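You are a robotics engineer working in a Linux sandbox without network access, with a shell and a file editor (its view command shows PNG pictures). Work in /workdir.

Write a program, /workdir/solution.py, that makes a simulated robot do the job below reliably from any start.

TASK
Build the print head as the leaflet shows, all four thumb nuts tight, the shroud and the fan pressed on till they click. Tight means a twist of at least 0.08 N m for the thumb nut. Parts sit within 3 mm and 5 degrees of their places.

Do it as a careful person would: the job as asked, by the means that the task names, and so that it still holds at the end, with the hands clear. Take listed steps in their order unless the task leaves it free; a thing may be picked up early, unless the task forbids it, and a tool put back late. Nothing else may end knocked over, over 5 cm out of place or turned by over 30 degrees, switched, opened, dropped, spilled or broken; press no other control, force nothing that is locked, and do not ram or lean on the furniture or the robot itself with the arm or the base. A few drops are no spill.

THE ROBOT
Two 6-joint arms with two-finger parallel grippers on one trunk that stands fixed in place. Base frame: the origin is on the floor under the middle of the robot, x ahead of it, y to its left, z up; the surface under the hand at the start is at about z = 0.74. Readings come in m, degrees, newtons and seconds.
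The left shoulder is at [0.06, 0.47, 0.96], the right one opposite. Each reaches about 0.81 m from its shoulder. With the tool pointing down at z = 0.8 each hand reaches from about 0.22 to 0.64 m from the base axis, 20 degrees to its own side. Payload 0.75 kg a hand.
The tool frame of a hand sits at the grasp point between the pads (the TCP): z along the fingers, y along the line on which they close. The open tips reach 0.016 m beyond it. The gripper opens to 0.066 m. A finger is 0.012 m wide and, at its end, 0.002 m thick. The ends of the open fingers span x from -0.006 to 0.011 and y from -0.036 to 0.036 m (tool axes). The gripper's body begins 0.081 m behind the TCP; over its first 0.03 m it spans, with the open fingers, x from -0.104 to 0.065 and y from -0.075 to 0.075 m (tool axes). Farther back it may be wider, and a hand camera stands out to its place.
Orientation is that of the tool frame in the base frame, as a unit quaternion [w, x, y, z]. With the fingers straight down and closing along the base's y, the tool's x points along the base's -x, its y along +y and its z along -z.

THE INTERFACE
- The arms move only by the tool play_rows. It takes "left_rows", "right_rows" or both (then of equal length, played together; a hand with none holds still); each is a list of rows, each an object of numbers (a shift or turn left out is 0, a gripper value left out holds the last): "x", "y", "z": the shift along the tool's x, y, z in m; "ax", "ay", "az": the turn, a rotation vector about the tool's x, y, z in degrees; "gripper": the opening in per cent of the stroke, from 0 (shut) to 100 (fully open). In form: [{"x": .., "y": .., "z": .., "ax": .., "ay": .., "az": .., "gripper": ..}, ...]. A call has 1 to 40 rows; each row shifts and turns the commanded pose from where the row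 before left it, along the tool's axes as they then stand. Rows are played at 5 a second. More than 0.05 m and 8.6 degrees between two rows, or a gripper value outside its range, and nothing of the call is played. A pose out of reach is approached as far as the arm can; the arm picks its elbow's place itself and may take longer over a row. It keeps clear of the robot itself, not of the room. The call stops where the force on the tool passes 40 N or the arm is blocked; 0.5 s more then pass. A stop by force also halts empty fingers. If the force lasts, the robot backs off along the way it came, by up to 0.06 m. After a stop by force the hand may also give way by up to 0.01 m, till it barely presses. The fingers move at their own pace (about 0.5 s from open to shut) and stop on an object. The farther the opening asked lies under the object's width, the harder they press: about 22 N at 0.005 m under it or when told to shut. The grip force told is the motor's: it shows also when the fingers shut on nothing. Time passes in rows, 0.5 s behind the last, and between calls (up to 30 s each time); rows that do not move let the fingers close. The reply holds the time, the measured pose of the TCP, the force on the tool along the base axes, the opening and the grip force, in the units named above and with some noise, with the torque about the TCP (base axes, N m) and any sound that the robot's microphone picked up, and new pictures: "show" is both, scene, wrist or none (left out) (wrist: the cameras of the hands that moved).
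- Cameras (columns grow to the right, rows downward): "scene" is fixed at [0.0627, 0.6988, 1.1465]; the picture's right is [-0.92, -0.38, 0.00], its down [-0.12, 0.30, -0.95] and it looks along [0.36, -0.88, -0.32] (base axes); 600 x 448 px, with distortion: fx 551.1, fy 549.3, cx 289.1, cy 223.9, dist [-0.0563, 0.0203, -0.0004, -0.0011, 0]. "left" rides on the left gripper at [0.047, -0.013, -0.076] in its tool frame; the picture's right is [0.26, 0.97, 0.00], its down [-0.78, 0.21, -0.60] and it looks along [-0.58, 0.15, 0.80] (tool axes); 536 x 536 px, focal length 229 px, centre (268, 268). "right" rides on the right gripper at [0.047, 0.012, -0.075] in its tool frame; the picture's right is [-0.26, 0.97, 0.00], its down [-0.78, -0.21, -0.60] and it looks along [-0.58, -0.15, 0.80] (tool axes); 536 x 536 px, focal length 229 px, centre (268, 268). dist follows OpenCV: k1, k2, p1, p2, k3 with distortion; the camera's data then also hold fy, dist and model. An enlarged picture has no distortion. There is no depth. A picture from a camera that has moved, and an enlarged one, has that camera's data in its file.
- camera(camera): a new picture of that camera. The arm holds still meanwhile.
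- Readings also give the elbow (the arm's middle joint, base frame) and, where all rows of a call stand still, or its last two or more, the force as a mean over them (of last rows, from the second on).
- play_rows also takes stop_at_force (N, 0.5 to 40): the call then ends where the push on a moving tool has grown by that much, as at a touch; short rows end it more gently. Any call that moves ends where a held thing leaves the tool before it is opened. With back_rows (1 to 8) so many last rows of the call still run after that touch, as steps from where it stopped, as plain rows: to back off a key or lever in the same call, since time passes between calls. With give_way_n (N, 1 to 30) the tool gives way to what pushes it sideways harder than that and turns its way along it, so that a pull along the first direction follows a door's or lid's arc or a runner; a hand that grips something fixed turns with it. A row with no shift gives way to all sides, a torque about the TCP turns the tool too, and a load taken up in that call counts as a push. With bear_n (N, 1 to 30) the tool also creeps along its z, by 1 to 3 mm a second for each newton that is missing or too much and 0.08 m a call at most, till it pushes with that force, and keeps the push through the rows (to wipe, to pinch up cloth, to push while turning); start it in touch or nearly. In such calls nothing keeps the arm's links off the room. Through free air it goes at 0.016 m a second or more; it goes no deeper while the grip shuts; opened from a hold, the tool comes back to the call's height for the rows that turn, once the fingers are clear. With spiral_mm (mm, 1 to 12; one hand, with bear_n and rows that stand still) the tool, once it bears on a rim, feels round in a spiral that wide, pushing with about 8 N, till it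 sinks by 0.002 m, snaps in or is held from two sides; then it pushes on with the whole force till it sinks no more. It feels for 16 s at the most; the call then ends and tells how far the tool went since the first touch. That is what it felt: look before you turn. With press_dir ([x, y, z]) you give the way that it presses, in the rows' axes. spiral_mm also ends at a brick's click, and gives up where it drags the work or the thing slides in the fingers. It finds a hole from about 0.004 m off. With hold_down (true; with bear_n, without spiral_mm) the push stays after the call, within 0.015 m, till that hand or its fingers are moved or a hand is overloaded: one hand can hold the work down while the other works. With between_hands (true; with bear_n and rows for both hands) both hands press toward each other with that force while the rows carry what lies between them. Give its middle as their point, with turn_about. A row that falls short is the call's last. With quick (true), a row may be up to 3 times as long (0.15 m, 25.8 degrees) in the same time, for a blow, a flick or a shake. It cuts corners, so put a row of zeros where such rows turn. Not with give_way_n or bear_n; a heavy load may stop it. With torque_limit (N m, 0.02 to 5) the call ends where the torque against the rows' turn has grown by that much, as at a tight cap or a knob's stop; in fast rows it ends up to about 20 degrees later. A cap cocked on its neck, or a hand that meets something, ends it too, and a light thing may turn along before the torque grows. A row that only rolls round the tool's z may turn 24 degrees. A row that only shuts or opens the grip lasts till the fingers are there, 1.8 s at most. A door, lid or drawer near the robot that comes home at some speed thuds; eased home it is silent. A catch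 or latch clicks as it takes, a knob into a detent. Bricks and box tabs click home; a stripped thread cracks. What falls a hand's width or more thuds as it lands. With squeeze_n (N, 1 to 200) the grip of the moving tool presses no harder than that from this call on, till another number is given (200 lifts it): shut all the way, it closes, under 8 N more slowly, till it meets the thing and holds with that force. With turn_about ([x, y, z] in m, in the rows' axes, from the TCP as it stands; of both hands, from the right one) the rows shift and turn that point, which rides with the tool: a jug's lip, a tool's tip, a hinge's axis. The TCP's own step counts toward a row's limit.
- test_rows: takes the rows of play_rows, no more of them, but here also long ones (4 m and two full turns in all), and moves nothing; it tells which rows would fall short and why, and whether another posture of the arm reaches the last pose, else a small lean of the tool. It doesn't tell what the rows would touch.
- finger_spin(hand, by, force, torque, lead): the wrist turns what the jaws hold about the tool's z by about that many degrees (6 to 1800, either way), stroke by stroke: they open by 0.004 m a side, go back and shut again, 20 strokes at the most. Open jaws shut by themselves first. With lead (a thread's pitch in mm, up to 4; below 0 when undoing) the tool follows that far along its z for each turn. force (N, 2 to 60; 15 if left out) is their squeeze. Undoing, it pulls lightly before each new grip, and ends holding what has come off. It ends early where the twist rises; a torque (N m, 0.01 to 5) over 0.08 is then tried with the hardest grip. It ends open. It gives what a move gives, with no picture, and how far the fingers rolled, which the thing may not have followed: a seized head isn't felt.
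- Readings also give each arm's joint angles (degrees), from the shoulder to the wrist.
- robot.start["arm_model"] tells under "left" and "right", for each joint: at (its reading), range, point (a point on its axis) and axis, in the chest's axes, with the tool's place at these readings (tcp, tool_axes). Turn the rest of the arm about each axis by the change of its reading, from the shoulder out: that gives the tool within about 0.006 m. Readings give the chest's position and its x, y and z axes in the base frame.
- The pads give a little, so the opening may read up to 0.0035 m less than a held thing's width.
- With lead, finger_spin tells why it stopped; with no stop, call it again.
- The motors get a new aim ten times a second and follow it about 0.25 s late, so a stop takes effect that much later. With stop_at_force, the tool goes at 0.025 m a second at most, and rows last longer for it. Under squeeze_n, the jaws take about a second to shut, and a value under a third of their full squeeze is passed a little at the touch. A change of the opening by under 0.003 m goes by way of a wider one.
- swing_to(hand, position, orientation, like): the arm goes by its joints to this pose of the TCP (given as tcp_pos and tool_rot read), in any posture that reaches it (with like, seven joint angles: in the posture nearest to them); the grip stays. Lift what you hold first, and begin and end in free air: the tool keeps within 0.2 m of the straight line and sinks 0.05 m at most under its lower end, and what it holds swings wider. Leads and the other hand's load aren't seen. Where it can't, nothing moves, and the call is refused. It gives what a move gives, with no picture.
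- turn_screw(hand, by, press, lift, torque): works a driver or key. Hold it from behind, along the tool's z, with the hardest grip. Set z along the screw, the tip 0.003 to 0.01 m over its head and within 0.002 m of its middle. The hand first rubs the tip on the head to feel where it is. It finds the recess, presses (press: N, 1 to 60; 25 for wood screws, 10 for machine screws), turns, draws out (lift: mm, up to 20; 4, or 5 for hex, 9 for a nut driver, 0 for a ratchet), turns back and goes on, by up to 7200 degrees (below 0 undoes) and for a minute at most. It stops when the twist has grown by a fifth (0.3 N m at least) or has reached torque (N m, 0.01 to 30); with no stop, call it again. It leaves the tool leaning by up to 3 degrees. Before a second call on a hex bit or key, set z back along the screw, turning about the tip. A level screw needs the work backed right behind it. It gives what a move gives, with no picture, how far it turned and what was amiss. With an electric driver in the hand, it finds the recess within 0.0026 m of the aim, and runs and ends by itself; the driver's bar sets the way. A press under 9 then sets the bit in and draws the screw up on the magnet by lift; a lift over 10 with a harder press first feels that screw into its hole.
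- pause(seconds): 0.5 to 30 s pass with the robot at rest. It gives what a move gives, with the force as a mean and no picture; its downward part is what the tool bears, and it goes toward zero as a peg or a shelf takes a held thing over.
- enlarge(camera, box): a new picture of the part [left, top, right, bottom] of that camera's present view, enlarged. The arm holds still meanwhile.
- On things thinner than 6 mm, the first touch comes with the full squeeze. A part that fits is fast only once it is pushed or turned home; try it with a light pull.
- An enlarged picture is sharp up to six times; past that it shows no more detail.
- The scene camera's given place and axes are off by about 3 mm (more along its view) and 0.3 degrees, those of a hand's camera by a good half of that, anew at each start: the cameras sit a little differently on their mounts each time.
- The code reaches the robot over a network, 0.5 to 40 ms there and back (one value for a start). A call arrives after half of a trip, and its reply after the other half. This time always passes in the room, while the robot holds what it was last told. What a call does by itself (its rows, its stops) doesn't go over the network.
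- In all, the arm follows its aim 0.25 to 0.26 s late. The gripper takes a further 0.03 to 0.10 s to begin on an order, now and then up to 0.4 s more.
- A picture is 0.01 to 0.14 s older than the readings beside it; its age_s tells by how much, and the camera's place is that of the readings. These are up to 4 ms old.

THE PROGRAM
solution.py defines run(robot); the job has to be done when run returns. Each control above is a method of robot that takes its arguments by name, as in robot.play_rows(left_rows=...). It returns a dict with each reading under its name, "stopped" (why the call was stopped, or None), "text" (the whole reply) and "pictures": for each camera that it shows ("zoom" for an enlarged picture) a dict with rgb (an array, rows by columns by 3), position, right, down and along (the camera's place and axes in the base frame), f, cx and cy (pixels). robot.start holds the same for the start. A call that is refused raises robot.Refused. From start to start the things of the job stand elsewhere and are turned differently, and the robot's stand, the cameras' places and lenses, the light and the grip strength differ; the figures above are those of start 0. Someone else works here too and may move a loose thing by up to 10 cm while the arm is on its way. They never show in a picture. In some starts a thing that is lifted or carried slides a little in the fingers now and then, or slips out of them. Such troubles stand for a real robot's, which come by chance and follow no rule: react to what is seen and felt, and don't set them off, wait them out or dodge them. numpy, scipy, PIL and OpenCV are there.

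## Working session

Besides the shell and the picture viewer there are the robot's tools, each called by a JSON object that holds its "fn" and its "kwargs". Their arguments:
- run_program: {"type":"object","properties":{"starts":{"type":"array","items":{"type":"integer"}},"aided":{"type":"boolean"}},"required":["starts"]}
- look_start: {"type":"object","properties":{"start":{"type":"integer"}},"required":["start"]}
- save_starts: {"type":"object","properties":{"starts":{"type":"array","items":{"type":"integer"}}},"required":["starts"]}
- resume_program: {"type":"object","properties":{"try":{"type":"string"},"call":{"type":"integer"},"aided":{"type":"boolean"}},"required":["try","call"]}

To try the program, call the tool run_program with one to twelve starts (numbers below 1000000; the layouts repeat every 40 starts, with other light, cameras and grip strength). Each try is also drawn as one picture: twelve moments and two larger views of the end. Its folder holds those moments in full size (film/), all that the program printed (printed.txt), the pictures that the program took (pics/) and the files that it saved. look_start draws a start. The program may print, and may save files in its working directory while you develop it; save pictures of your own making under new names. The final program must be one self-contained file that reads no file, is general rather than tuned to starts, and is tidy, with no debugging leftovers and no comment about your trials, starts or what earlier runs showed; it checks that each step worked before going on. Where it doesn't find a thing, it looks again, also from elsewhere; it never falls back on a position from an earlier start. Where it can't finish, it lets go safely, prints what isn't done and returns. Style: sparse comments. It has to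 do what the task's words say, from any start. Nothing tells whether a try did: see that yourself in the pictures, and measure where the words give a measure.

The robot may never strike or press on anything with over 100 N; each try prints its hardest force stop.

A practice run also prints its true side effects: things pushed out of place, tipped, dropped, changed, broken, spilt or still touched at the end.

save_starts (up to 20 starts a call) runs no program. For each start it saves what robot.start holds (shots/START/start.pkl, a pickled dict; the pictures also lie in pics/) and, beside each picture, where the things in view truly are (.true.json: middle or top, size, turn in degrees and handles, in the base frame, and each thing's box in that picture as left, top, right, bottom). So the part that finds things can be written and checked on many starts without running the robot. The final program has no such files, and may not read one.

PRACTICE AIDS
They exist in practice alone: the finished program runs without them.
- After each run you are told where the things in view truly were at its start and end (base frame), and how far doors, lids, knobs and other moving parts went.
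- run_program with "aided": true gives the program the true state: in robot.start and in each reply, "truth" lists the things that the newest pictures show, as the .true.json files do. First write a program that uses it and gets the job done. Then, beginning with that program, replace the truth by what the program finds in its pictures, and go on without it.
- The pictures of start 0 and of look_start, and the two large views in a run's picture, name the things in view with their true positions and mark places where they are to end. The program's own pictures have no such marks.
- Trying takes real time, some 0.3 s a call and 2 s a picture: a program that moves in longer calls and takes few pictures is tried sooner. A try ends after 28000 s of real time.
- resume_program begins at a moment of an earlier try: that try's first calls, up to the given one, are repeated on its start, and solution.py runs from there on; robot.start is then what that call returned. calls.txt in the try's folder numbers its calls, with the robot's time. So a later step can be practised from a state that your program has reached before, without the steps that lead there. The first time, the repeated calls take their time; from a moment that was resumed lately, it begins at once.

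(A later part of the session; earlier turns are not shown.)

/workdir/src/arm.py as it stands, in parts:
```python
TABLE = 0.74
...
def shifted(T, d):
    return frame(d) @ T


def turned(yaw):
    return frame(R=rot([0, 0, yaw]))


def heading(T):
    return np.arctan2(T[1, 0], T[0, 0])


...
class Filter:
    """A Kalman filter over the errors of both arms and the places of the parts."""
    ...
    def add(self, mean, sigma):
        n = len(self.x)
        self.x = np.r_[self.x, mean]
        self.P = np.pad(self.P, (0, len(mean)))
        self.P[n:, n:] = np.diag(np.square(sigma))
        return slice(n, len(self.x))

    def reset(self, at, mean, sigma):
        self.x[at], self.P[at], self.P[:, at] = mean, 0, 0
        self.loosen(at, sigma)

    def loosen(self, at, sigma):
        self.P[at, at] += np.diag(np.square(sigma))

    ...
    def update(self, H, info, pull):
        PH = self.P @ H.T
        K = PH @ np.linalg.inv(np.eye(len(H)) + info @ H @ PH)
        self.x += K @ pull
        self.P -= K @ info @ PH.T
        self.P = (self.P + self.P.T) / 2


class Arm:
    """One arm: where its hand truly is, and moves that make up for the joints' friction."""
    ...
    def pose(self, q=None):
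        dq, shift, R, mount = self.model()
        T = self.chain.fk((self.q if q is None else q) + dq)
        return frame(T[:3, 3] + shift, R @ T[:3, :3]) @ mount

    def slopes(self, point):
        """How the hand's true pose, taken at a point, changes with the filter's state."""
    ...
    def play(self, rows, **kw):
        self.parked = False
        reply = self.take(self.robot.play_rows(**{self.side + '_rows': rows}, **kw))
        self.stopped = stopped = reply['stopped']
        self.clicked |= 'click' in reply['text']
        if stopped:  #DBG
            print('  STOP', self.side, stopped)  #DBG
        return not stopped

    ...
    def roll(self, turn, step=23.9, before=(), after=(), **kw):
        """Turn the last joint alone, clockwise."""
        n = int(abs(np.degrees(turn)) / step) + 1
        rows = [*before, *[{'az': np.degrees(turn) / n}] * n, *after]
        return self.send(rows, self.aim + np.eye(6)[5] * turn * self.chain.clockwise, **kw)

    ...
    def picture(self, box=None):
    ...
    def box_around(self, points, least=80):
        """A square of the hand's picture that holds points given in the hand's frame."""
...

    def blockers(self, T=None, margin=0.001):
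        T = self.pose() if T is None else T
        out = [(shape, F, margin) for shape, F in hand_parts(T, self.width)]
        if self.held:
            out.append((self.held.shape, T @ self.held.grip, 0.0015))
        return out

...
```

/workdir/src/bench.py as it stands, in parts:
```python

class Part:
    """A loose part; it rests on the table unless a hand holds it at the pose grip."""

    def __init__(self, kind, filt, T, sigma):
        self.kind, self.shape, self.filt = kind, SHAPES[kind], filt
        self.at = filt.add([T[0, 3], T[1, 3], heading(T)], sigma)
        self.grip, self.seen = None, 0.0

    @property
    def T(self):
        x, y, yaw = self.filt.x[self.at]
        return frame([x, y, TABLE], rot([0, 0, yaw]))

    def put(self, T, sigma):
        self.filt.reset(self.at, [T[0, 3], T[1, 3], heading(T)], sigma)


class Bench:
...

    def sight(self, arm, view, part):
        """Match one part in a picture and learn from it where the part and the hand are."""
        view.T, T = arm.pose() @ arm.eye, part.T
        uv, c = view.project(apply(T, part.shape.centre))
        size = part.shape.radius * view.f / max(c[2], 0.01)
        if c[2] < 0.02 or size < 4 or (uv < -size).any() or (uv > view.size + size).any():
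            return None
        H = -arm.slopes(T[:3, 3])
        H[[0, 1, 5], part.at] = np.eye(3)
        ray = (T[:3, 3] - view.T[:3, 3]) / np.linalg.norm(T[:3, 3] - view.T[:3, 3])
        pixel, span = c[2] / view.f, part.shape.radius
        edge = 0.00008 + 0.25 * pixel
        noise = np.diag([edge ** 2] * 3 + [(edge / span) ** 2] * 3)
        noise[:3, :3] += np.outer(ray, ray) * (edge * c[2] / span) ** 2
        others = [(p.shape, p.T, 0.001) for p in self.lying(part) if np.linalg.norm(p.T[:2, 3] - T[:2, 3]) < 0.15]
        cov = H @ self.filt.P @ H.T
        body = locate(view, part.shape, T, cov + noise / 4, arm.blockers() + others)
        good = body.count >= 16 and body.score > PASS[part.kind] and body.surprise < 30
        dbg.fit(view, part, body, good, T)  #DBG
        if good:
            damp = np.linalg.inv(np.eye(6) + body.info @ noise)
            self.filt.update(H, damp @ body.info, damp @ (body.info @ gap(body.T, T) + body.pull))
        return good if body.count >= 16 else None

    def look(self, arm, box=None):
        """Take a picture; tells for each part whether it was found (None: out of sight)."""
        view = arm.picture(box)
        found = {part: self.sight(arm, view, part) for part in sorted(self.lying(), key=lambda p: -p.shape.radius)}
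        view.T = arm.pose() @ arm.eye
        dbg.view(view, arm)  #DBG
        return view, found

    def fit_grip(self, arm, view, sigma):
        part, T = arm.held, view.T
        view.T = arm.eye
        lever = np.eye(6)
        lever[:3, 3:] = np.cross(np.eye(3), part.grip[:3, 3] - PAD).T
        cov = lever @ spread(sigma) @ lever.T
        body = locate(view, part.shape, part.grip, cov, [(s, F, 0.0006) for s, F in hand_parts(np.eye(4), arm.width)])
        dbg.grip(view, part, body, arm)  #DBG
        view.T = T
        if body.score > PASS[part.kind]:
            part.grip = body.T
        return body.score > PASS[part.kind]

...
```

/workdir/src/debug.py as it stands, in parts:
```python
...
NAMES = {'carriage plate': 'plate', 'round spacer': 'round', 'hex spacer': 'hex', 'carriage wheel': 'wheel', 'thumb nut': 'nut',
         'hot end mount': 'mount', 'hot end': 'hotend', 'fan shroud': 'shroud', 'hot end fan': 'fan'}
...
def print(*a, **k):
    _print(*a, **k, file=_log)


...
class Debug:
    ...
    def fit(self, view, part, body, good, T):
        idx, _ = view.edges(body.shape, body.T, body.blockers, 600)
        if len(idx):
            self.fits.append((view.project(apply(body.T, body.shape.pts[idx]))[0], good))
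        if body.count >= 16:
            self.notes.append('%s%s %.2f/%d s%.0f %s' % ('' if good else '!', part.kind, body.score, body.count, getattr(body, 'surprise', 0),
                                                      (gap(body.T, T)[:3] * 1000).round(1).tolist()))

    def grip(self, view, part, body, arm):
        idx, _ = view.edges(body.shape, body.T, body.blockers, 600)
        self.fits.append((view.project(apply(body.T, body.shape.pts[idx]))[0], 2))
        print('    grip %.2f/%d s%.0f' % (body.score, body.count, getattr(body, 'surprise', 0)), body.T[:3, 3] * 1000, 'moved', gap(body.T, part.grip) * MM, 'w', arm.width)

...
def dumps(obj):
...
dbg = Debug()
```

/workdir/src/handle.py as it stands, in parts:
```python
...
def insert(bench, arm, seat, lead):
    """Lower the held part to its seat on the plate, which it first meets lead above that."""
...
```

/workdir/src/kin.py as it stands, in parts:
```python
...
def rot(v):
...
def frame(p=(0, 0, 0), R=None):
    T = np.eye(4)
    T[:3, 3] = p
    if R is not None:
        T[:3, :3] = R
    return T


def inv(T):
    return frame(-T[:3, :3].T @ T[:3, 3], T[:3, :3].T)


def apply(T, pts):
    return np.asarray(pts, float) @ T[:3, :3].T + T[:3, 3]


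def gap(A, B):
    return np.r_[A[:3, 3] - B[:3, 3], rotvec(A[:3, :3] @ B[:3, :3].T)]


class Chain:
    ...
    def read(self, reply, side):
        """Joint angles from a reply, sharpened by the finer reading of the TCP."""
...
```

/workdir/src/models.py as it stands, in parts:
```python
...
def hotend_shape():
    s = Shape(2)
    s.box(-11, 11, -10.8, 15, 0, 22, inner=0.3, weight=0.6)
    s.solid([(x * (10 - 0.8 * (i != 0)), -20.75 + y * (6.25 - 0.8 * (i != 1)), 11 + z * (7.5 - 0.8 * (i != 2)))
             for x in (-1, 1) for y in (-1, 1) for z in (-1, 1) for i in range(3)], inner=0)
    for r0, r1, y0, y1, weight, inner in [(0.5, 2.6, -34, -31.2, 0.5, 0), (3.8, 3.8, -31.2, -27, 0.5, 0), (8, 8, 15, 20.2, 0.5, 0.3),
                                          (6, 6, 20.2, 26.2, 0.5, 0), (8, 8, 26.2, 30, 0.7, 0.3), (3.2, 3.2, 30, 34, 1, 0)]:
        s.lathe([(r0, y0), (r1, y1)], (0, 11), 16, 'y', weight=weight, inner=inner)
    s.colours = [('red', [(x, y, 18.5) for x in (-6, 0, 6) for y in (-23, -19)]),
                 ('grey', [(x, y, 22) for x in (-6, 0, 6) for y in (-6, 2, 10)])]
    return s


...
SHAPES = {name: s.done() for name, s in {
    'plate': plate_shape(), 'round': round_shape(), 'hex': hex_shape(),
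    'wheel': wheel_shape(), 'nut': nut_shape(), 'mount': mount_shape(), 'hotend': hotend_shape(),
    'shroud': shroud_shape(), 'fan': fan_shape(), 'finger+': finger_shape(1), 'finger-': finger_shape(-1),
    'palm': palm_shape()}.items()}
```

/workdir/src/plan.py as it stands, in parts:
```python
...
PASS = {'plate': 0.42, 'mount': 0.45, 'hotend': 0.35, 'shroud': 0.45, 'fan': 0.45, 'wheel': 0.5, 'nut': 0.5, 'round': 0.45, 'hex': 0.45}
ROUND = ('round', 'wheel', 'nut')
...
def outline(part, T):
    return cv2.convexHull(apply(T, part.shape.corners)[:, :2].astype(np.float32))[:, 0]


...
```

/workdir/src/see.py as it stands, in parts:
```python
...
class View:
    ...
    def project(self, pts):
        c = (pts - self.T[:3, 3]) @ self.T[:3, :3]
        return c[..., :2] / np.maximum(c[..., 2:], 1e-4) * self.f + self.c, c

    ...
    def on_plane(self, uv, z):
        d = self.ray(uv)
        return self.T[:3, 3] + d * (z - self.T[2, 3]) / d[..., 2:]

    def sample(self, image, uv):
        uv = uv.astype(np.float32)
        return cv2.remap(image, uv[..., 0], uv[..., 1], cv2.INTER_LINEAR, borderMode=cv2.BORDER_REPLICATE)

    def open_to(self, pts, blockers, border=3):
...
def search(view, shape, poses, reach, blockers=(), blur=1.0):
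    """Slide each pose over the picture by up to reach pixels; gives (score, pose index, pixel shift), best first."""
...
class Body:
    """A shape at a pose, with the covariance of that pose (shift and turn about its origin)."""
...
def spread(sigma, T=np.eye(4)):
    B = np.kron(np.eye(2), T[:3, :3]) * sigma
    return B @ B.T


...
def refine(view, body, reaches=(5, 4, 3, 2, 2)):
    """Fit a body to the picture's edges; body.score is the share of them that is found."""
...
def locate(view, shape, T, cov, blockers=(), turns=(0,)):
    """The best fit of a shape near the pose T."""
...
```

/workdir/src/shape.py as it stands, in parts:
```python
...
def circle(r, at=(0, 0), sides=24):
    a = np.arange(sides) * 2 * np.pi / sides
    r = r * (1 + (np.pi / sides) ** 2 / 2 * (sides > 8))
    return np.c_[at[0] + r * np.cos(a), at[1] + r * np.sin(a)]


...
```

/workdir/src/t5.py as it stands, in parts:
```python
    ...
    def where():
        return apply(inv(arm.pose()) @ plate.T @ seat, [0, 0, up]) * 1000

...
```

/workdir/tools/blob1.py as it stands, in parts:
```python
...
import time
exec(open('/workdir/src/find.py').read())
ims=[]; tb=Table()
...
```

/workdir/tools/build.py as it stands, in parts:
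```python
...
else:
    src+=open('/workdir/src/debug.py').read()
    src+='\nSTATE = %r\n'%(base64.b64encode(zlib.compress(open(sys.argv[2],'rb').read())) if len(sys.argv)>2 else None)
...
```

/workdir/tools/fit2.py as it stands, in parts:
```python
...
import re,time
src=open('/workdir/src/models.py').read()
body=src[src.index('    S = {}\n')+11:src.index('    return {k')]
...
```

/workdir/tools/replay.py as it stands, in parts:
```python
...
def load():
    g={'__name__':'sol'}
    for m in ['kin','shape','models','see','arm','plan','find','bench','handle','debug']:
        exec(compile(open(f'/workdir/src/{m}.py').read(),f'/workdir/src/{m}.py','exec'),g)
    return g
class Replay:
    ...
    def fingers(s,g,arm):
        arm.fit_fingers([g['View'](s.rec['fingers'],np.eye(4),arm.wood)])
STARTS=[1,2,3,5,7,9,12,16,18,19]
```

```bash
cd /workdir; cat > src/find.py <<'EOF'


# Radius of a part's spot on the table, and how much wider the bare ring round it is.
SIZES = [(0.042, 1.75, ('plate', 'mount')), (0.019, 2.0, ('shroud', 'fan', 'hotend')),
         (0.0095, 1.8, ('wheel', 'nut')), (0.0055, 1.9, ('round', 'hex'))]
# Least and greatest brightness, red to green and blue to green, relative to the wood.
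TONES = {
    'dark': ((0, 0.8, 0.9), (0.9, 1.08, 1.55)), 'grey': ((0.4, 0.78, 1.05), (9, 1.03, 1.55)),
    'light': ((0.9, 0.78, 1.05), (9, 1.03, 1.55)), 'brass': ((0, 0.85, 0), (9, 1.45, 0.85)),
    'red': ((0, 1.3, 0.8), (9, 9, 1.4)), 'orange': ((0, 1.17, 0.5), (9, 1.8, 1.1)),
    'blue': ((0, 0, 1.55), (9, 0.7, 9)), 'teal': ((0, 0, 0.95), (9, 0.74, 1.5)),
}


def share(view, points, name):
    """The share of these points that have a colour."""
    r, g, b = (view.sample(view.norm, view.project(points)[0][None])[0] + 0.03).T
    tone = np.c_[g, r / g, b / g]
    return ((tone > TONES[name][0]) & (tone < TONES[name][1])).all(1).mean()


def coloured(view, body):
    """The share of a fitted body's sample points that have the colour they should."""
    shares = []
    for name, points in body.shape.colours:
        points = apply(body.T, np.array(points) / 1000)
        points = points[view.open_to(points, [(body.shape, body.T, -0.0003), *body.blockers])]
        if len(points) > 1:
            shares.append(share(view, points, name))
    return np.mean(shares) if shares else 0


def foreign(view):
    """Where a picture shows something other than wood, be that in shade or overexposed."""
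    r, g, b = np.moveaxis(view.norm + 0.03, -1, 0)
    g = np.where(view.rgb[..., 1] > 240, np.maximum(g, b), g)
    r = np.where(view.rgb[..., 0] > 240, np.maximum(r, g), r)
    tone = np.log(np.dstack([g, r / g, b / g]))
    bare = ((g > 0.36) & (np.abs(tone[..., 1]) < 0.11) & (np.abs(tone[..., 2]) < 0.16)).astype(np.float32)
    weight = cv2.GaussianBlur(bare, (0, 0), 9) + 1e-3
    local = cv2.GaussianBlur(tone * bare[..., None], (0, 0), 9) / weight[..., None]
    odd = (np.linalg.norm((tone - local) / [0.45, 0.09, 0.13], axis=2) > 1) | (weight < 0.15)
    return cv2.morphologyEx(odd.astype(np.uint8), cv2.MORPH_CLOSE, np.ones((3, 3), np.uint8))


class Table:
    """A map of the table top, seen from above."""

    CELL, LOW = 0.002, np.array([0.1, -0.56])

    def __init__(self):
        self.votes = np.zeros((340, 560), np.float32)
        self.covered = np.zeros(self.votes.shape, np.uint8)
        self.depth = None

    @property
    def points(self):
        cells = np.moveaxis(np.indices(self.votes.shape), 0, -1)
        return np.dstack([self.LOW + cells * self.CELL, np.full(self.votes.shape, TABLE + 0.003)])

    def cells(self, points):
        return np.clip(np.round((points[:, :2] - self.LOW) / self.CELL).astype(np.int32), 0, np.array(self.votes.shape, np.int32) - 1)

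    def flatten(self, view, blockers):
        """Which cells a picture shows, and which of them aren't bare."""
        points = self.points
        coarse = points[1::3, 1::3]
        seen = view.open_to(coarse.reshape(-1, 3), blockers).reshape(coarse.shape[:2])
        seen &= np.linalg.norm(coarse - view.T[:3, 3], axis=2) < 1.8 * (view.T[2, 3] - TABLE)
        seen = (cv2.resize(seen.astype(np.float32), self.votes.shape[::-1]) > 0.9).astype(np.float32)
        return seen, seen * view.sample(foreign(view).astype(np.float32), view.project(points)[0])

    def spots(self, view, blockers, least):
        """Pixels where something of a part's size stands out, with the kinds of that size and colour; large ones first."""
        seen, odd = self.flatten(view, blockers)
        points, out = self.points, []
        for radius, wider, kinds in SIZES:
            k = radius / self.CELL
            n = int(k * wider + 2)
            d = np.hypot(*np.mgrid[-n:n + 1, -n:n + 1])
            (inside, a), (around, b) = ([cv2.filter2D(m, -1, (zone / zone.sum()).astype(np.float32)) for m in (odd, seen)]
                                        for zone in (d <= k, np.abs(d - k * wider) < 1.5))
            score = (inside / (a + 1e-3) - around / (b + 1e-3)) * (a > 0.8) * (b > 0.5)
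            disc = np.c_[np.argwhere(d <= k) - n, np.zeros((d <= k).sum())] * self.CELL
            while score.max() > least:
                i, j = np.unravel_index(score.argmax(), score.shape)
                fitting = [kind for kind in kinds if share(view, points[i, j] + disc, SHAPES[kind].colours[0][0]) > 0.08]
                out.append((view.project(points[i, j])[0], fitting, score[i, j]))
                cv2.circle(score, (int(j), int(i)), int(1.5 * k) + 1, 0, -1)
        return out

    def see(self, view, blockers):
        seen, odd = self.flatten(view, blockers)
        self.votes += seen - 2 * odd
        self.depth = None

    def cover(self, hull):
        cv2.fillConvexPoly(self.covered, self.cells(hull)[:, ::-1].copy(), 1)
        self.depth = None

    def margin(self, points):
        """How far points lie inside the part of the table that is free of strange things."""
        if self.depth is None:
            free = (self.votes > 0).astype(np.uint8) | cv2.dilate(self.covered, np.ones((13, 13), np.uint8))
            free = cv2.medianBlur(free, 3)
            free &= cv2.dilate(cv2.fillConvexPoly(np.zeros_like(free), cv2.convexHull(cv2.findNonZero(self.covered)), 1),
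                               cv2.getStructuringElement(cv2.MORPH_ELLIPSE, (61, 61)))
            inside, outside = (cv2.distanceTransform(m, cv2.DIST_L2, 5) for m in (free, 1 - free))
            self.depth = (inside - outside) * self.CELL
        return self.depth[tuple(self.cells(points).T)]

    def holds(self, hull, margin):
        rim = np.vstack([hull + (np.roll(hull, 1, 0) - hull) * t for t in np.arange(0, 1, 0.2)])
        return self.margin(rim).min() >= margin
EOF
python3 - <<'EOF'
import re
p='/workdir/src/bench.py'; s=open(p).read()
old=s[s.index('class Part:'):s.index('    def sight(')]
new='''KIT = ['plate', 'mount', 'hotend', 'shroud', 'fan'] + ['wheel', 'nut'] * 4 + ['round', 'hex'] * 2
# The turn (degrees) after which each kind looks the same again.
PERIOD = {'plate': 360, 'mount': 360, 'hotend': 360, 'shroud': 180, 'fan': 90, 'hex': 60, 'wheel': 1, 'nut': 1, 'round': 1}


class Part:
    """A loose part; once known, it rests on the table unless a hand holds it at the pose grip."""

    def __init__(self, kind, filt):
        self.kind, self.shape, self.filt = kind, SHAPES[kind], filt
        self.at = filt.add(np.zeros(3), np.zeros(3))
        self.grip, self.known = None, False

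    @property
    def T(self):
        x, y, yaw = self.filt.x[self.at]
        return frame([x, y, TABLE], rot([0, 0, yaw]))

    def put(self, T, shift, turn):
        self.filt.reset(self.at, [T[0, 3], T[1, 3], heading(T)], np.zeros(3))
        self.doubt(shift, turn)
        self.known = True

    def doubt(self, shift, turn):
        self.filt.loosen(self.at, [shift, shift, turn * (self.kind not in ROUND)])


class Bench:
    """Both arms and what is known of the parts on the table."""

    def __init__(self, robot):
        self.filt, self.table = Filter(), Table()
        self.arms = [Arm(robot, side, self.filt) for side in ('left', 'right')]
        self.parts = [Part(kind, self.filt) for kind in KIT]
        self.plate = self.parts[0]
        self.pieces = [(self.plate.shape, np.eye(4))]

    def lying(self, but=None):
        return [p for p in self.parts if p.known and p.grip is None and p is not but]

    def missing(self):
        return [p for p in self.parts if not p.known]

'''
s=s.replace(old,new)
s=s.replace('''    def fit_grip(self''','''    def identify(self, arm, at, choices):
        """Enlarge a spot and fit these parts to it; gives the best of them, its fit and the picture, or None."""
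        span = (max(p.shape.radius for p in choices) * 1.1 + 0.006) * np.vstack([np.eye(3), -np.eye(3)])
        view = arm.picture(arm.box_around(apply(inv(arm.pose()), at + span), 90))
        blockers = arm.blockers() + [(p.shape, p.T, 0.001) for p in self.lying() if p not in choices and np.linalg.norm(p.T[:3, 3] - at) < 0.15]
        best, H = None, arm.slopes(at)
        for part in choices:
            shape = part.shape
            centre = view.on_plane(view.project(at)[0], TABLE + min(shape.centre[2], 0.008))
            uv, c = view.project(centre)
            poses = [frame([*centre[:2], TABLE]) @ turned(a) for a in np.radians(np.arange(0, PERIOD[part.kind], 6))]
            reach = int((0.4 * shape.radius + 0.002) * view.f / c[2])
            for _, k, shift in search(view, shape, poses, reach, blockers, 1.5 + view.f / 900)[:5]:
                T = shifted(poses[k], view.on_plane(uv + shift, centre[2]) - centre)
                cov = H @ self.filt.P @ H.T + spread([0.004, 0.004, 0.001, 0.01, 0.01, 0.1 * (part.kind not in ROUND)])
                body = refine(view, Body(shape, T, cov, blockers), (7, 6, 5, 4, 3, 2, 2))
                body.colour = coloured(view, body)
                dbg.cand(part, body)  #DBG
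                if body.count >= 30 and body.score > PASS[part.kind] + 0.04 and body.colour > 0.5 and body.surprise < 25:
                    if best is None or body.score + 0.2 * body.colour > best[1].score + 0.2 * best[1].colour:
                        best = part, body, view
        dbg.view(view, arm)  #DBG
        return best

    def scan(self, arm, least=0.45):
        """Take a picture and, in it, the parts that aren't known or aren't where they were."""
        view, found = self.look(arm)
        unsure = [p for p in found if found[p] is False] + self.missing()
        for uv, kinds, score in self.table.spots(view, arm.blockers(margin=0.002), least):
            view.T = arm.pose() @ arm.eye
            at = view.on_plane(uv, TABLE + 0.003)
            near = sorted(unsure, key=lambda p: np.linalg.norm(p.T[:3, 3] - at) if p.known else 0.03)
            choices = [next(p for p in near if p.kind == kind) for kind in kinds if any(p.kind == kind for p in near)]
            taken = [(p.shape, p.T, 0.004) for p in self.lying() if p not in unsure]
            if not choices or not view.open_to(at[None], taken)[0]:
                continue
            dbg.spot(at, kinds, score)  #DBG
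            best = self.identify(arm, at, choices)
            if best:
                part, body, close = best
                centre = apply(body.T, part.shape.centre)
                level = close.on_plane(close.project(centre)[0], TABLE + part.shape.centre[2])
                part.put(shifted(body.T, level - centre), 0.1, 0.5)
                self.learn(arm, close, part, body)
                self.table.cover(outline(part, part.T))
                unsure.remove(part)
                print('  found', part.kind, part.T[:2, 3] * 1000, '%.0f' % np.degrees(heading(part.T)), '%.2f %.2f' % (body.score, body.colour))  #DBG
        view.T = arm.pose() @ arm.eye
        return view

    def fit_grip(self''')
old=s[s.index('    def sight('):s.index('    def look(')]
new='''    def linked(self, arm, view, part):
        """How a part's pose in a picture changes with the filter's state, and the noise that no fit gets below."""
        at = part.T[:3, 3]
        H = -arm.slopes(at)
        H[[0, 1, 5], part.at] = np.eye(3)
        ray, depth = at - view.T[:3, 3], view.project(at)[1][2]
        edge, span = 0.00008 + 0.25 * depth / view.f, part.shape.radius
        noise = np.diag([edge ** 2] * 3 + [(edge / span) ** 2] * 3)
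        noise[:3, :3] += np.outer(ray, ray) / (ray @ ray) * (edge * depth / span) ** 2
        return H, noise

    def learn(self, arm, view, part, body):
        H, noise = self.linked(arm, view, part)
        damp = np.linalg.inv(np.eye(6) + body.info @ noise)
        self.filt.update(H, damp @ body.info, damp @ (body.info @ gap(body.T, part.T) + body.pull))

    def sight(self, arm, view, part):
        """Match one part in a picture and learn from it where the part and the hand are."""
        view.T, T = arm.pose() @ arm.eye, part.T
        uv, c = view.project(apply(T, part.shape.centre))
        size = part.shape.radius * view.f / max(c[2], 0.01)
        if c[2] < 0.02 or size < 4 or (uv < -size).any() or (uv > view.size + size).any():
            return None
        H, noise = self.linked(arm, view, part)
        others = [(p.shape, p.T, 0.001) for p in self.lying(part) if np.linalg.norm(p.T[:2, 3] - T[:2, 3]) < 0.15]
        body = locate(view, part.shape, T, H @ self.filt.P @ H.T + noise / 4, arm.blockers() + others)
        good = body.count >= 16 and body.score > PASS[part.kind] and body.surprise < 30
        dbg.fit(view, part, body, good, T)  #DBG
        if good:
            self.learn(arm, view, part, body)
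        return good if body.count >= 16 else None

'''
s=s.replace(old,new)
open(p,'w').write(s)
p='/workdir/src/debug.py'; s=open(p).read()
s=s.replace('''    def grip(self,''','''    def cand(self, part, body):
        self.cands.append((body.score, '%s %.2f/%d c%.2f s%.0f' % (part.kind, body.score, body.count, body.colour, getattr(body, 'surprise', 0)), part.kind))
        best = {}
        for c in sorted(self.cands):
            best[c[2]] = c[1]
        self.notes = list(best.values())

    def spot(self, at, kinds, score):
        self.cands = []
        print('   spot pic ', (at[:2] * 1000).round(), kinds, '%.2f' % score)

    def grip(self,''')
open(p,'w').write(s)
EOF
cat > tools/det.py <<'EOF'
import sys; sys.path.insert(0,'/workdir/tools')
from replay import *
g=load(); globals().update({k:v for k,v in g.items() if k not in('print','__name__')})
def dv(view,arm):
    g['print']('    pic','; '.join(dbg.notes)); dbg.fits,dbg.notes=[],[]
dbg.view=dv
maps=[]
for n in [int(a) for a in sys.argv[1:]] or STARTS:
    r=Replay(n); b=Bench(r); dbg.robot=r; t0=time.time(); left=[]
    g['print']('=== start',n)
    for arm in b.arms:
        views=[]
        for k in range(5):
            r.at(arm,k); g['print']('--',arm.side,k)
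            if not k:
                arm.picture(); r.fingers(g,arm)
            view=b.scan(arm); left.append(len(b.missing()))
            b.table.see(view,arm.blockers(margin=.002))
    errs=[]
    for t in r.truth:
        kind=NAMES.get(t['name'])
        if kind:
            c=[p for p in b.lying() if p.kind==kind]
            if not c: errs.append((kind,999,0)); continue
            p=min(c,key=lambda p:np.linalg.norm(p.T[:2,3]-t['centre'][:2]))
            per=PERIOD[kind]
            errs.append((kind,round(np.linalg.norm(p.T[:2,3]-t['centre'][:2])*1000),round((np.degrees(heading(p.T))-t['yaw']+per/2)%per-per/2)))
    print(n,'missing',left,[p.kind for p in b.missing()],'zooms',r.zooms,'%.0f s'%(time.time()-t0),'median',np.median([e[1] for e in errs]),[e for e in errs if e[1]>np.median([e[1] for e in errs])+4 or abs(e[2])>4])
    b.table.margin(np.zeros((1,3)))
    im=np.dstack([(b.table.depth>0)*200,(b.table.votes>0)*200,b.table.covered*255]).astype(np.uint8)
    maps.append(cv2.resize(im[::-1,::-1],None,fx=.7,fy=.7,interpolation=cv2.INTER_AREA))
    open(f'/workdir/view/bench{n}.pkl','wb').write((setattr(b.arms[0],'robot',None),setattr(b.arms[1],'robot',None),dumps(b))[2])
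while len(maps)%5: maps.append(maps[0]*0)
cv2.imwrite('/workdir/view/a.png',np.vstack([np.hstack(maps[i:i+5]) for i in range(0,len(maps),5)]))
EOF
time python3 tools/det.py
```

```text
1 missing [7, 7, 5, 4, 4, 0, 0, 0, 0, 0] [] zooms 91 8 s median 4.0 [('hex', 5, 5)]
2 missing [10, 8, 6, 3, 3, 1, 0, 0, 0, 0] [] zooms 210 13 s median 5.0 [('round', 653, 0), ('round', 426, 0)]
3 missing [10, 6, 4, 1, 0, 0, 0, 0, 0, 0] [] zooms 84 9 s median 2.0 [('round', 199, 0)]
5 missing [7, 7, 4, 2, 2, 1, 1, 1, 1, 1] ['hotend'] zooms 123 11 s median 3.0 [('hotend', 999, 0)]
7 missing [9, 8, 6, 4, 3, 0, 0, 0, 0, 0] [] zooms 113 10 s median 2.0 []
9 missing [8, 8, 7, 6, 6, 2, 1, 1, 1, 1] ['hotend'] zooms 114 9 s median 2.0 [('hex', 4, 5), ('hotend', 999, 0)]
12 missing [7, 6, 2, 1, 1, 0, 0, 0, 0, 0] [] zooms 101 10 s median 2.5 []
16 missing [10, 7, 5, 3, 3, 0, 0, 0, 0, 0] [] zooms 86 7 s median 6.5 []
18 missing [8, 8, 7, 4, 3, 0, 0, 0, 0, 0] [] zooms 75 7 s median 4.0 []
19 missing [9, 5, 5, 3, 3, 1, 0, 0, 0, 0] [] zooms 100 8 s median 6.0 [('hex', 8, 13), ('round', 419, 0)]
real	1m33.320s
user	1m33.244s
sys	0m1.087s
```

View /workdir/view/a.png

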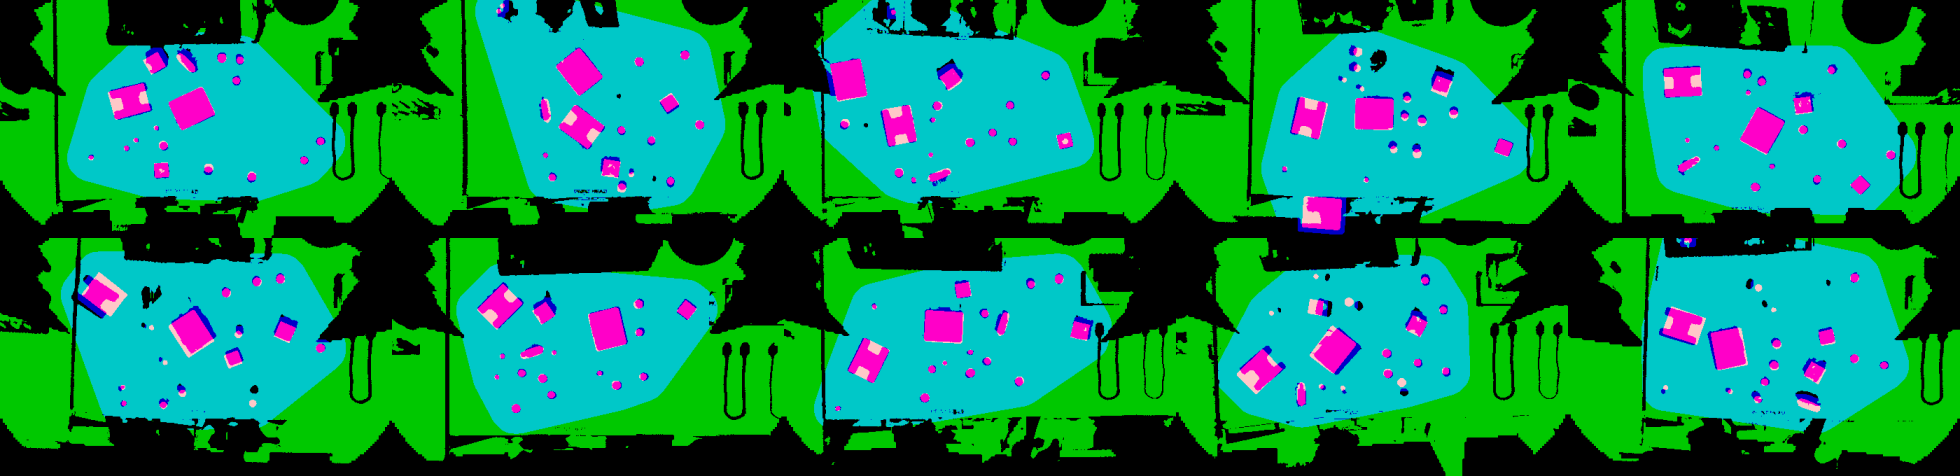

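```bash
cd /workdir; L=/tmp/rp/log.txt; echo "-- found rounds/hex/hotend"; grep -E '=== |found (round|hotend)' $L | tr '\n' '|' | sed 's/===/\n/g; s/  found//g'; echo; echo "-- score stats"; grep found $L | awk '{k=$2; s=$(NF-1); c=$NF; if(!(k in m)||s<m[k])m[k]=s; if(!(k in mc)||c<mc[k])mc[k]=c; t[k]+=s; n[k]++} END{for(k in m)print k,m[k],t[k]/n[k],mc[k]}'; awk '/=== start 5/,/=== start 7/' $L | grep -A1 -E 'spot.*hotend' | grep -E 'hotend' | paste - - | grep -E '\[ *(5[6-9]|6[0-2]).' | head; awk '/=== start 9/,/=== start 12/' $L | grep -A1 -E 'spot.*hotend' | grep -E 'hotend' | paste - - | grep -E '\[ *(5[6-9]|6[0-2]).' | head
```

```text
-- found rounds/hex/hotend

 start 1| hotend [598.71  27.15] -44 0.64 1.00| round [413.42 113.14] -0 0.53 1.00| round [378.64 171.24] -0 0.54 1.00|
 start 2| hotend [462.55 118.71] -82 0.68 1.00| round [762.65 243.46] 0 0.49 1.00| round [747.04 254.19] 0 0.50 1.00|
 start 3| round [336.59 139.65] -0 0.49 1.00| round [744.08 246.59] -0 0.56 1.00| hotend [278.43 115.25] -158 0.61 1.00|
 start 5| round [263.78  15.88] -0 0.57 1.00| round [550.6   77.93] 0 0.66 1.00|
 start 7| round [378.03 217.72] 0 0.74 1.00| round [512.97  43.97] -0 0.71 1.00| hotend [309.88 213.78] -150 0.48 0.94|
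 start 9| round [422.98  87.03] -0 0.61 1.00| round [352.82 207.55] -0 0.60 1.00|
 start 12| round [381.14 259.19] 0 0.73 1.00| round [451.    96.01] -0 0.68 1.00| hotend [452.01 158.37] 18 0.52 0.89|
 start 16| round [421.37  99.73] -0 0.71 1.00| round [582.04 300.78] 0 0.65 1.00| hotend [532.4  -67.42] -108 0.65 1.00|
 start 18| round [350.23  82.64] -0 0.74 1.00| round [564.43 286.46] 0 0.66 1.00| hotend [332.54 200.45] -90 0.60 0.83|
 start 19| hotend [ 301.01 -128.33] 159 0.55 0.83| round [351.49 280.  ] -0 0.58 1.00| round [772.28 211.45] -0 0.58 0.88| round [772.69 220.74] 0 0.55 0.75|
-- score stats
hex 0.52 0.687 0.75
shroud 0.68 0.744 1.00
fan 0.68 0.8 0.83
nut 0.65 0.845714 1.00
round 0.49 0.613333 0.75
wheel 0.66 0.8175 0.88
hotend 0.48 0.59125 0.83
plate 0.47 0.730909 0.69
mount 0.81 0.853 0.81
   spot pic  [626. -30.] ['fan', 'hotend'] 0.53	    pic hotend 0.23/167 c0.00 s0
   spot pic  [622. -22.] ['fan', 'hotend'] 0.76	    pic hotend 0.24/209 c0.33 s0
```

```bash
cd /workdir; python3 - <<'EOF'
p='/workdir/src/bench.py'; s=open(p).read()
old=s[s.index("KIT = "):s.index('    def linked(')]
new='''KIT = {'plate': 1, 'mount': 1, 'hotend': 1, 'shroud': 1, 'fan': 1, 'wheel': 4, 'nut': 4, 'round': 2, 'hex': 2}
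# The turn (degrees) after which each kind looks the same again.
PERIOD = {'plate': 360, 'mount': 360, 'hotend': 360, 'shroud': 180, 'fan': 90, 'hex': 60, 'wheel': 1, 'nut': 1, 'round': 1}


class Part:
    """A loose part; it rests on the table unless a hand holds it at the pose grip."""

    def __init__(self, kind, filt):
        self.kind, self.shape, self.filt = kind, SHAPES[kind], filt
        self.at = filt.add(np.zeros(3), np.zeros(3))
        self.grip, self.sure = None, False

    @property
    def T(self):
        x, y, yaw = self.filt.x[self.at]
        return frame([x, y, TABLE], rot([0, 0, yaw]))

    def put(self, T, shift, turn):
        self.filt.reset(self.at, [T[0, 3], T[1, 3], heading(T)], np.zeros(3))
        self.doubt(shift, turn)

    def doubt(self, shift, turn):
        self.filt.loosen(self.at, [shift, shift, turn * (self.kind not in ROUND)])


class Bench:
    """Both arms and what is known of the parts on the table."""

    def __init__(self, robot):
        self.filt, self.table = Filter(), Table()
        self.arms = [Arm(robot, side, self.filt) for side in ('left', 'right')]
        self.parts, self.loose = [], dict(KIT)
        self.plate = Part('plate', self.filt)
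        self.pieces = [(self.plate.shape, np.eye(4))]

    def lying(self, but=None):
        return [p for p in self.parts if p.grip is None and p is not but]

    def missing(self):
        return [kind for kind, count in self.loose.items() if sum(p.kind == kind and p.sure for p in self.parts) < count]

'''
s=s.replace(old,new)
old=s[s.index("    def identify("):s.index('    def fit_grip(')]
new='''    def identify(self, arm, at, kinds):
        """Enlarge a spot, fit these kinds to it and keep the best that passes as a part."""
        shapes = {kind: self.plate.shape if kind == 'plate' else SHAPES[kind] for kind in kinds}
        view = arm.picture(arm.box_at(at, max(s.radius for s in shapes.values()) * 1.1 + 0.006))
        blockers = arm.blockers() + [(p.shape, p.T, 0.001) for p in self.lying() if np.linalg.norm(p.T[:3, 3] - at) < 0.15]
        H, fits = arm.slopes(at), []
        for kind, shape in shapes.items():
            centre = view.on_plane(view.project(at)[0], TABLE + min(shape.centre[2], 0.01))
            uv, c = view.project(centre)
            poses = [frame([*centre[:2], TABLE]) @ turned(a) for a in np.radians(np.arange(0, PERIOD[kind], 6))]
            cov = H @ self.filt.P @ H.T + spread([0.004, 0.004, 0.001, 0.01, 0.01, 0.1 * (kind not in ROUND)])
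            for _, k, shift in search(view, shape, poses, int((0.5 * shape.radius + 0.002) * view.f / c[2]), blockers, 1.5 + view.f / 900)[:6]:
                body = Body(shape, shifted(poses[k], view.on_plane(uv + shift, centre[2]) - centre), cov, blockers)
                body.colour = coloured(view, refine(view, body, (7, 6, 5, 4, 3, 2, 2)))
                dbg.cand(kind, body)  #DBG
                if body.count >= 30 and body.score > PASS[kind] + 0.02 and body.colour > 0.6 and body.surprise < 25:
                    fits.append((body.score + 0.2 * body.colour, kind, body))
        dbg.view(view, arm)  #DBG
        if fits:
            _, kind, body = max(fits, key=lambda f: f[0])
            part = self.plate if kind == 'plate' else Part(kind, self.filt)
            centre = apply(body.T, part.shape.centre)
            part.put(shifted(body.T, view.on_plane(view.project(centre)[0], TABLE + part.shape.centre[2]) - centre), 0.1, 0.5)
            self.learn(arm, view, part, body)
            self.parts = [p for p in self.parts if p is not part] + [part]
            part.sure = body.score > 0.75
            print('  found', kind, part.T[:2, 3] * 1000, '%.0f' % np.degrees(heading(part.T)), '%.2f %.2f' % (body.score, body.colour))  #DBG

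    def scan(self, arm, least=0.55):
        """Take a picture; confirm or forget the parts that it should show, and take in new ones."""
        view, found = self.look(arm)
        for part in found:
            centre = apply(part.T, part.shape.centre)
            doubtful = found[part] is False or found[part] is None and not part.sure
            if doubtful and view.open_to(centre[None], arm.blockers(margin=0.004), 12)[0] and view.steep(centre):
                found[part] = self.sight(arm, arm.picture(arm.box_at(centre, part.shape.radius + 0.012)), part)
                if found[part] is False:
                    print('  forget', part.kind, part.T[:2, 3] * 1000)  #DBG
                    self.parts.remove(part)
            part.sure |= bool(found[part])
        view.T = arm.pose() @ arm.eye
        for uv, kinds in self.table.spots(view, arm.blockers(margin=0.002), least):
            at = view.on_plane(uv, TABLE + 0.003)
            kinds = [kind for kind in kinds if kind in self.missing()]
            near = min(np.linalg.norm((at - a.shoulder)[:2]) for a in self.arms) < 0.77
            if kinds and near and view.open_to(at[None], [(p.shape, p.T, 0.004) for p in self.lying()])[0]:
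                dbg.spot(at, kinds)  #DBG
                self.identify(arm, at, kinds)
                view.T = arm.pose() @ arm.eye
        self.parts = [p for p in self.parts if p.sure or p.kind in self.missing()]
        return view

'''
s=s.replace(old,new)
open(p,'w').write(s)
p='/workdir/src/arm.py'; s=open(p).read()
s=s.replace('''    def blockers(self''','''    def box_at(self, point, radius):
        return self.box_around(apply(inv(self.pose()), point + radius * np.vstack([np.eye(3), -np.eye(3)])), 90)

    def blockers(self''')
s=s.replace("self.clicked |= 'click' in reply['text']","self.clicked |= any(word in str(reply.get('heard')) for word in ('snap', 'click'))")
open(p,'w').write(s)
p='/workdir/src/see.py'; s=open(p).read()
s=s.replace('''    @property
    def bare(self):
        r, g, b = np.moveaxis(self.norm + 1e-3, -1, 0)
        return (g > 0.35) & (g < 1.5) & (np.abs(r / g - 1) < 0.11) & (np.abs(b / g - 1) < 0.15)

''','')
s=s.replace('''    def sample(self''','''    def steep(self, pts):
        d = self.T[:3, 3] - pts
        return np.linalg.norm(d, axis=-1) < 1.8 * d[..., 2]

    def sample(self''')
open(p,'w').write(s)
p='/workdir/src/find.py'; s=open(p).read()
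s=s.replace('''        seen = view.open_to(coarse.reshape(-1, 3), blockers).reshape(coarse.shape[:2])
        seen &= np.linalg.norm(coarse - view.T[:3, 3], axis=2) < 1.8 * (view.T[2, 3] - TABLE)
''','''        seen = view.open_to(coarse.reshape(-1, 3), blockers).reshape(coarse.shape[:2]) & view.steep(coarse)
''')
s=s.replace("fitting, score[i, j]))","fitting))")
s=s.replace('''    def cover(self, hull):
        cv2.fillConvexPoly(self.covered, self.cells(hull)[:, ::-1].copy(), 1)
''','''    def cover(self, hull):
        cv2.fillConvexPoly(self.covered, self.cells(hull)[:, ::-1].copy(), 1)
''')
open(p,'w').write(s)
p='/workdir/src/models.py'; s=open(p).read()
s=s.replace('''    s.colours = [('red', [(x, y, 18.5) for x in (-6, 0, 6) for y in (-23, -19)]),
                 ('grey', [(x, y, 22) for x in (-6, 0, 6) for y in (-6, 2, 10)])]''','''    s.colours = [('grey', [(x, y, 22) for x in (-6, 0, 6) for y in (-6, 2, 10)]),
                 ('red', [(x, y, 18.5) for x in (-6, 0, 6) for y in (-23, -19)])]''')
open(p,'w').write(s)
p='/workdir/src/debug.py'; s=open(p).read()
s=s.replace("def cand(self, part, body)","def cand(self, kind, body)").replace("s%.0f' % (part.kind, body.score, body.count, body.colour, getattr(body, 'surprise', 0)), part.kind))","s%.0f' % (kind, body.score, body.count, body.colour, getattr(body, 'surprise', 0)), kind))")
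s=s.replace("def spot(self, at, kinds, score)","def spot(self, at, kinds)").replace(", kinds, '%.2f' % score)",", kinds)")
open(p,'w').write(s)
p='/workdir/tools/det.py'; s=open(p).read()
s=s.replace('''            b.table.see(view,arm.blockers(margin=.002))
''','''            views.append((view,arm.q))
        for view,q in views:
            view.T=arm.pose(q)@arm.eye; b.table.see(view,arm.blockers(arm.pose(q),.002))
    for p in b.lying(): b.table.cover(outline(p,p.T))
''').replace("[p.kind for p in b.missing()]","b.missing(),len(b.parts)")
open(p,'w').write(s)
EOF
time python3 tools/det.py; grep -E '===|forget' /tmp/rp/log.txt | tr '\n' '|'
```

```text
1 missing [7, 4, 2, 2, 2, 0, 0, 0, 0, 0] [] 17 zooms 52 8 s median 4.0 []
2 missing [9, 7, 6, 5, 5, 2, 1, 1, 1, 0] [] 17 zooms 219 15 s median 4.0 []
3 missing [8, 8, 6, 4, 2, 1, 1, 1, 1, 1] ['round'] 17 zooms 173 12 s median 2.0 []
5 missing [8, 6, 5, 2, 2, 0, 0, 0, 0, 0] [] 17 zooms 94 9 s median 2.5 []
7 missing [8, 5, 4, 4, 4, 0, 0, 0, 0, 0] [] 17 zooms 64 7 s median 2.0 []
9 missing [8, 5, 5, 3, 2, 1, 0, 0, 0, 0] [] 17 zooms 68 7 s median 3.0 [('hex', 5, 5)]
12 missing [7, 4, 2, 1, 1, 0, 0, 0, 0, 0] [] 17 zooms 65 8 s median 2.5 []
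16 missing [7, 5, 4, 3, 3, 0, 0, 0, 0, 0] [] 17 zooms 48 6 s median 6.5 []
18 missing [6, 3, 3, 1, 1, 0, 0, 0, 0, 0] [] 17 zooms 56 6 s median 4.0 []
19 missing [8, 7, 6, 4, 4, 2, 0, 0, 0, 0] [] 17 zooms 113 10 s median 6.0 [('hex', 7, 11)]
=== start 1|=== start 2|=== start 3|  forget round [336.72 129.84]|=== start 5|=== start 7|  forget round [699.35 235.06]|=== start 9|=== start 12|=== start 16|=== start 18|=== start 19|  forget round [773.9  213.02]|
real	1m30.969s
user	1m30.629s
sys	0m1.311s
```

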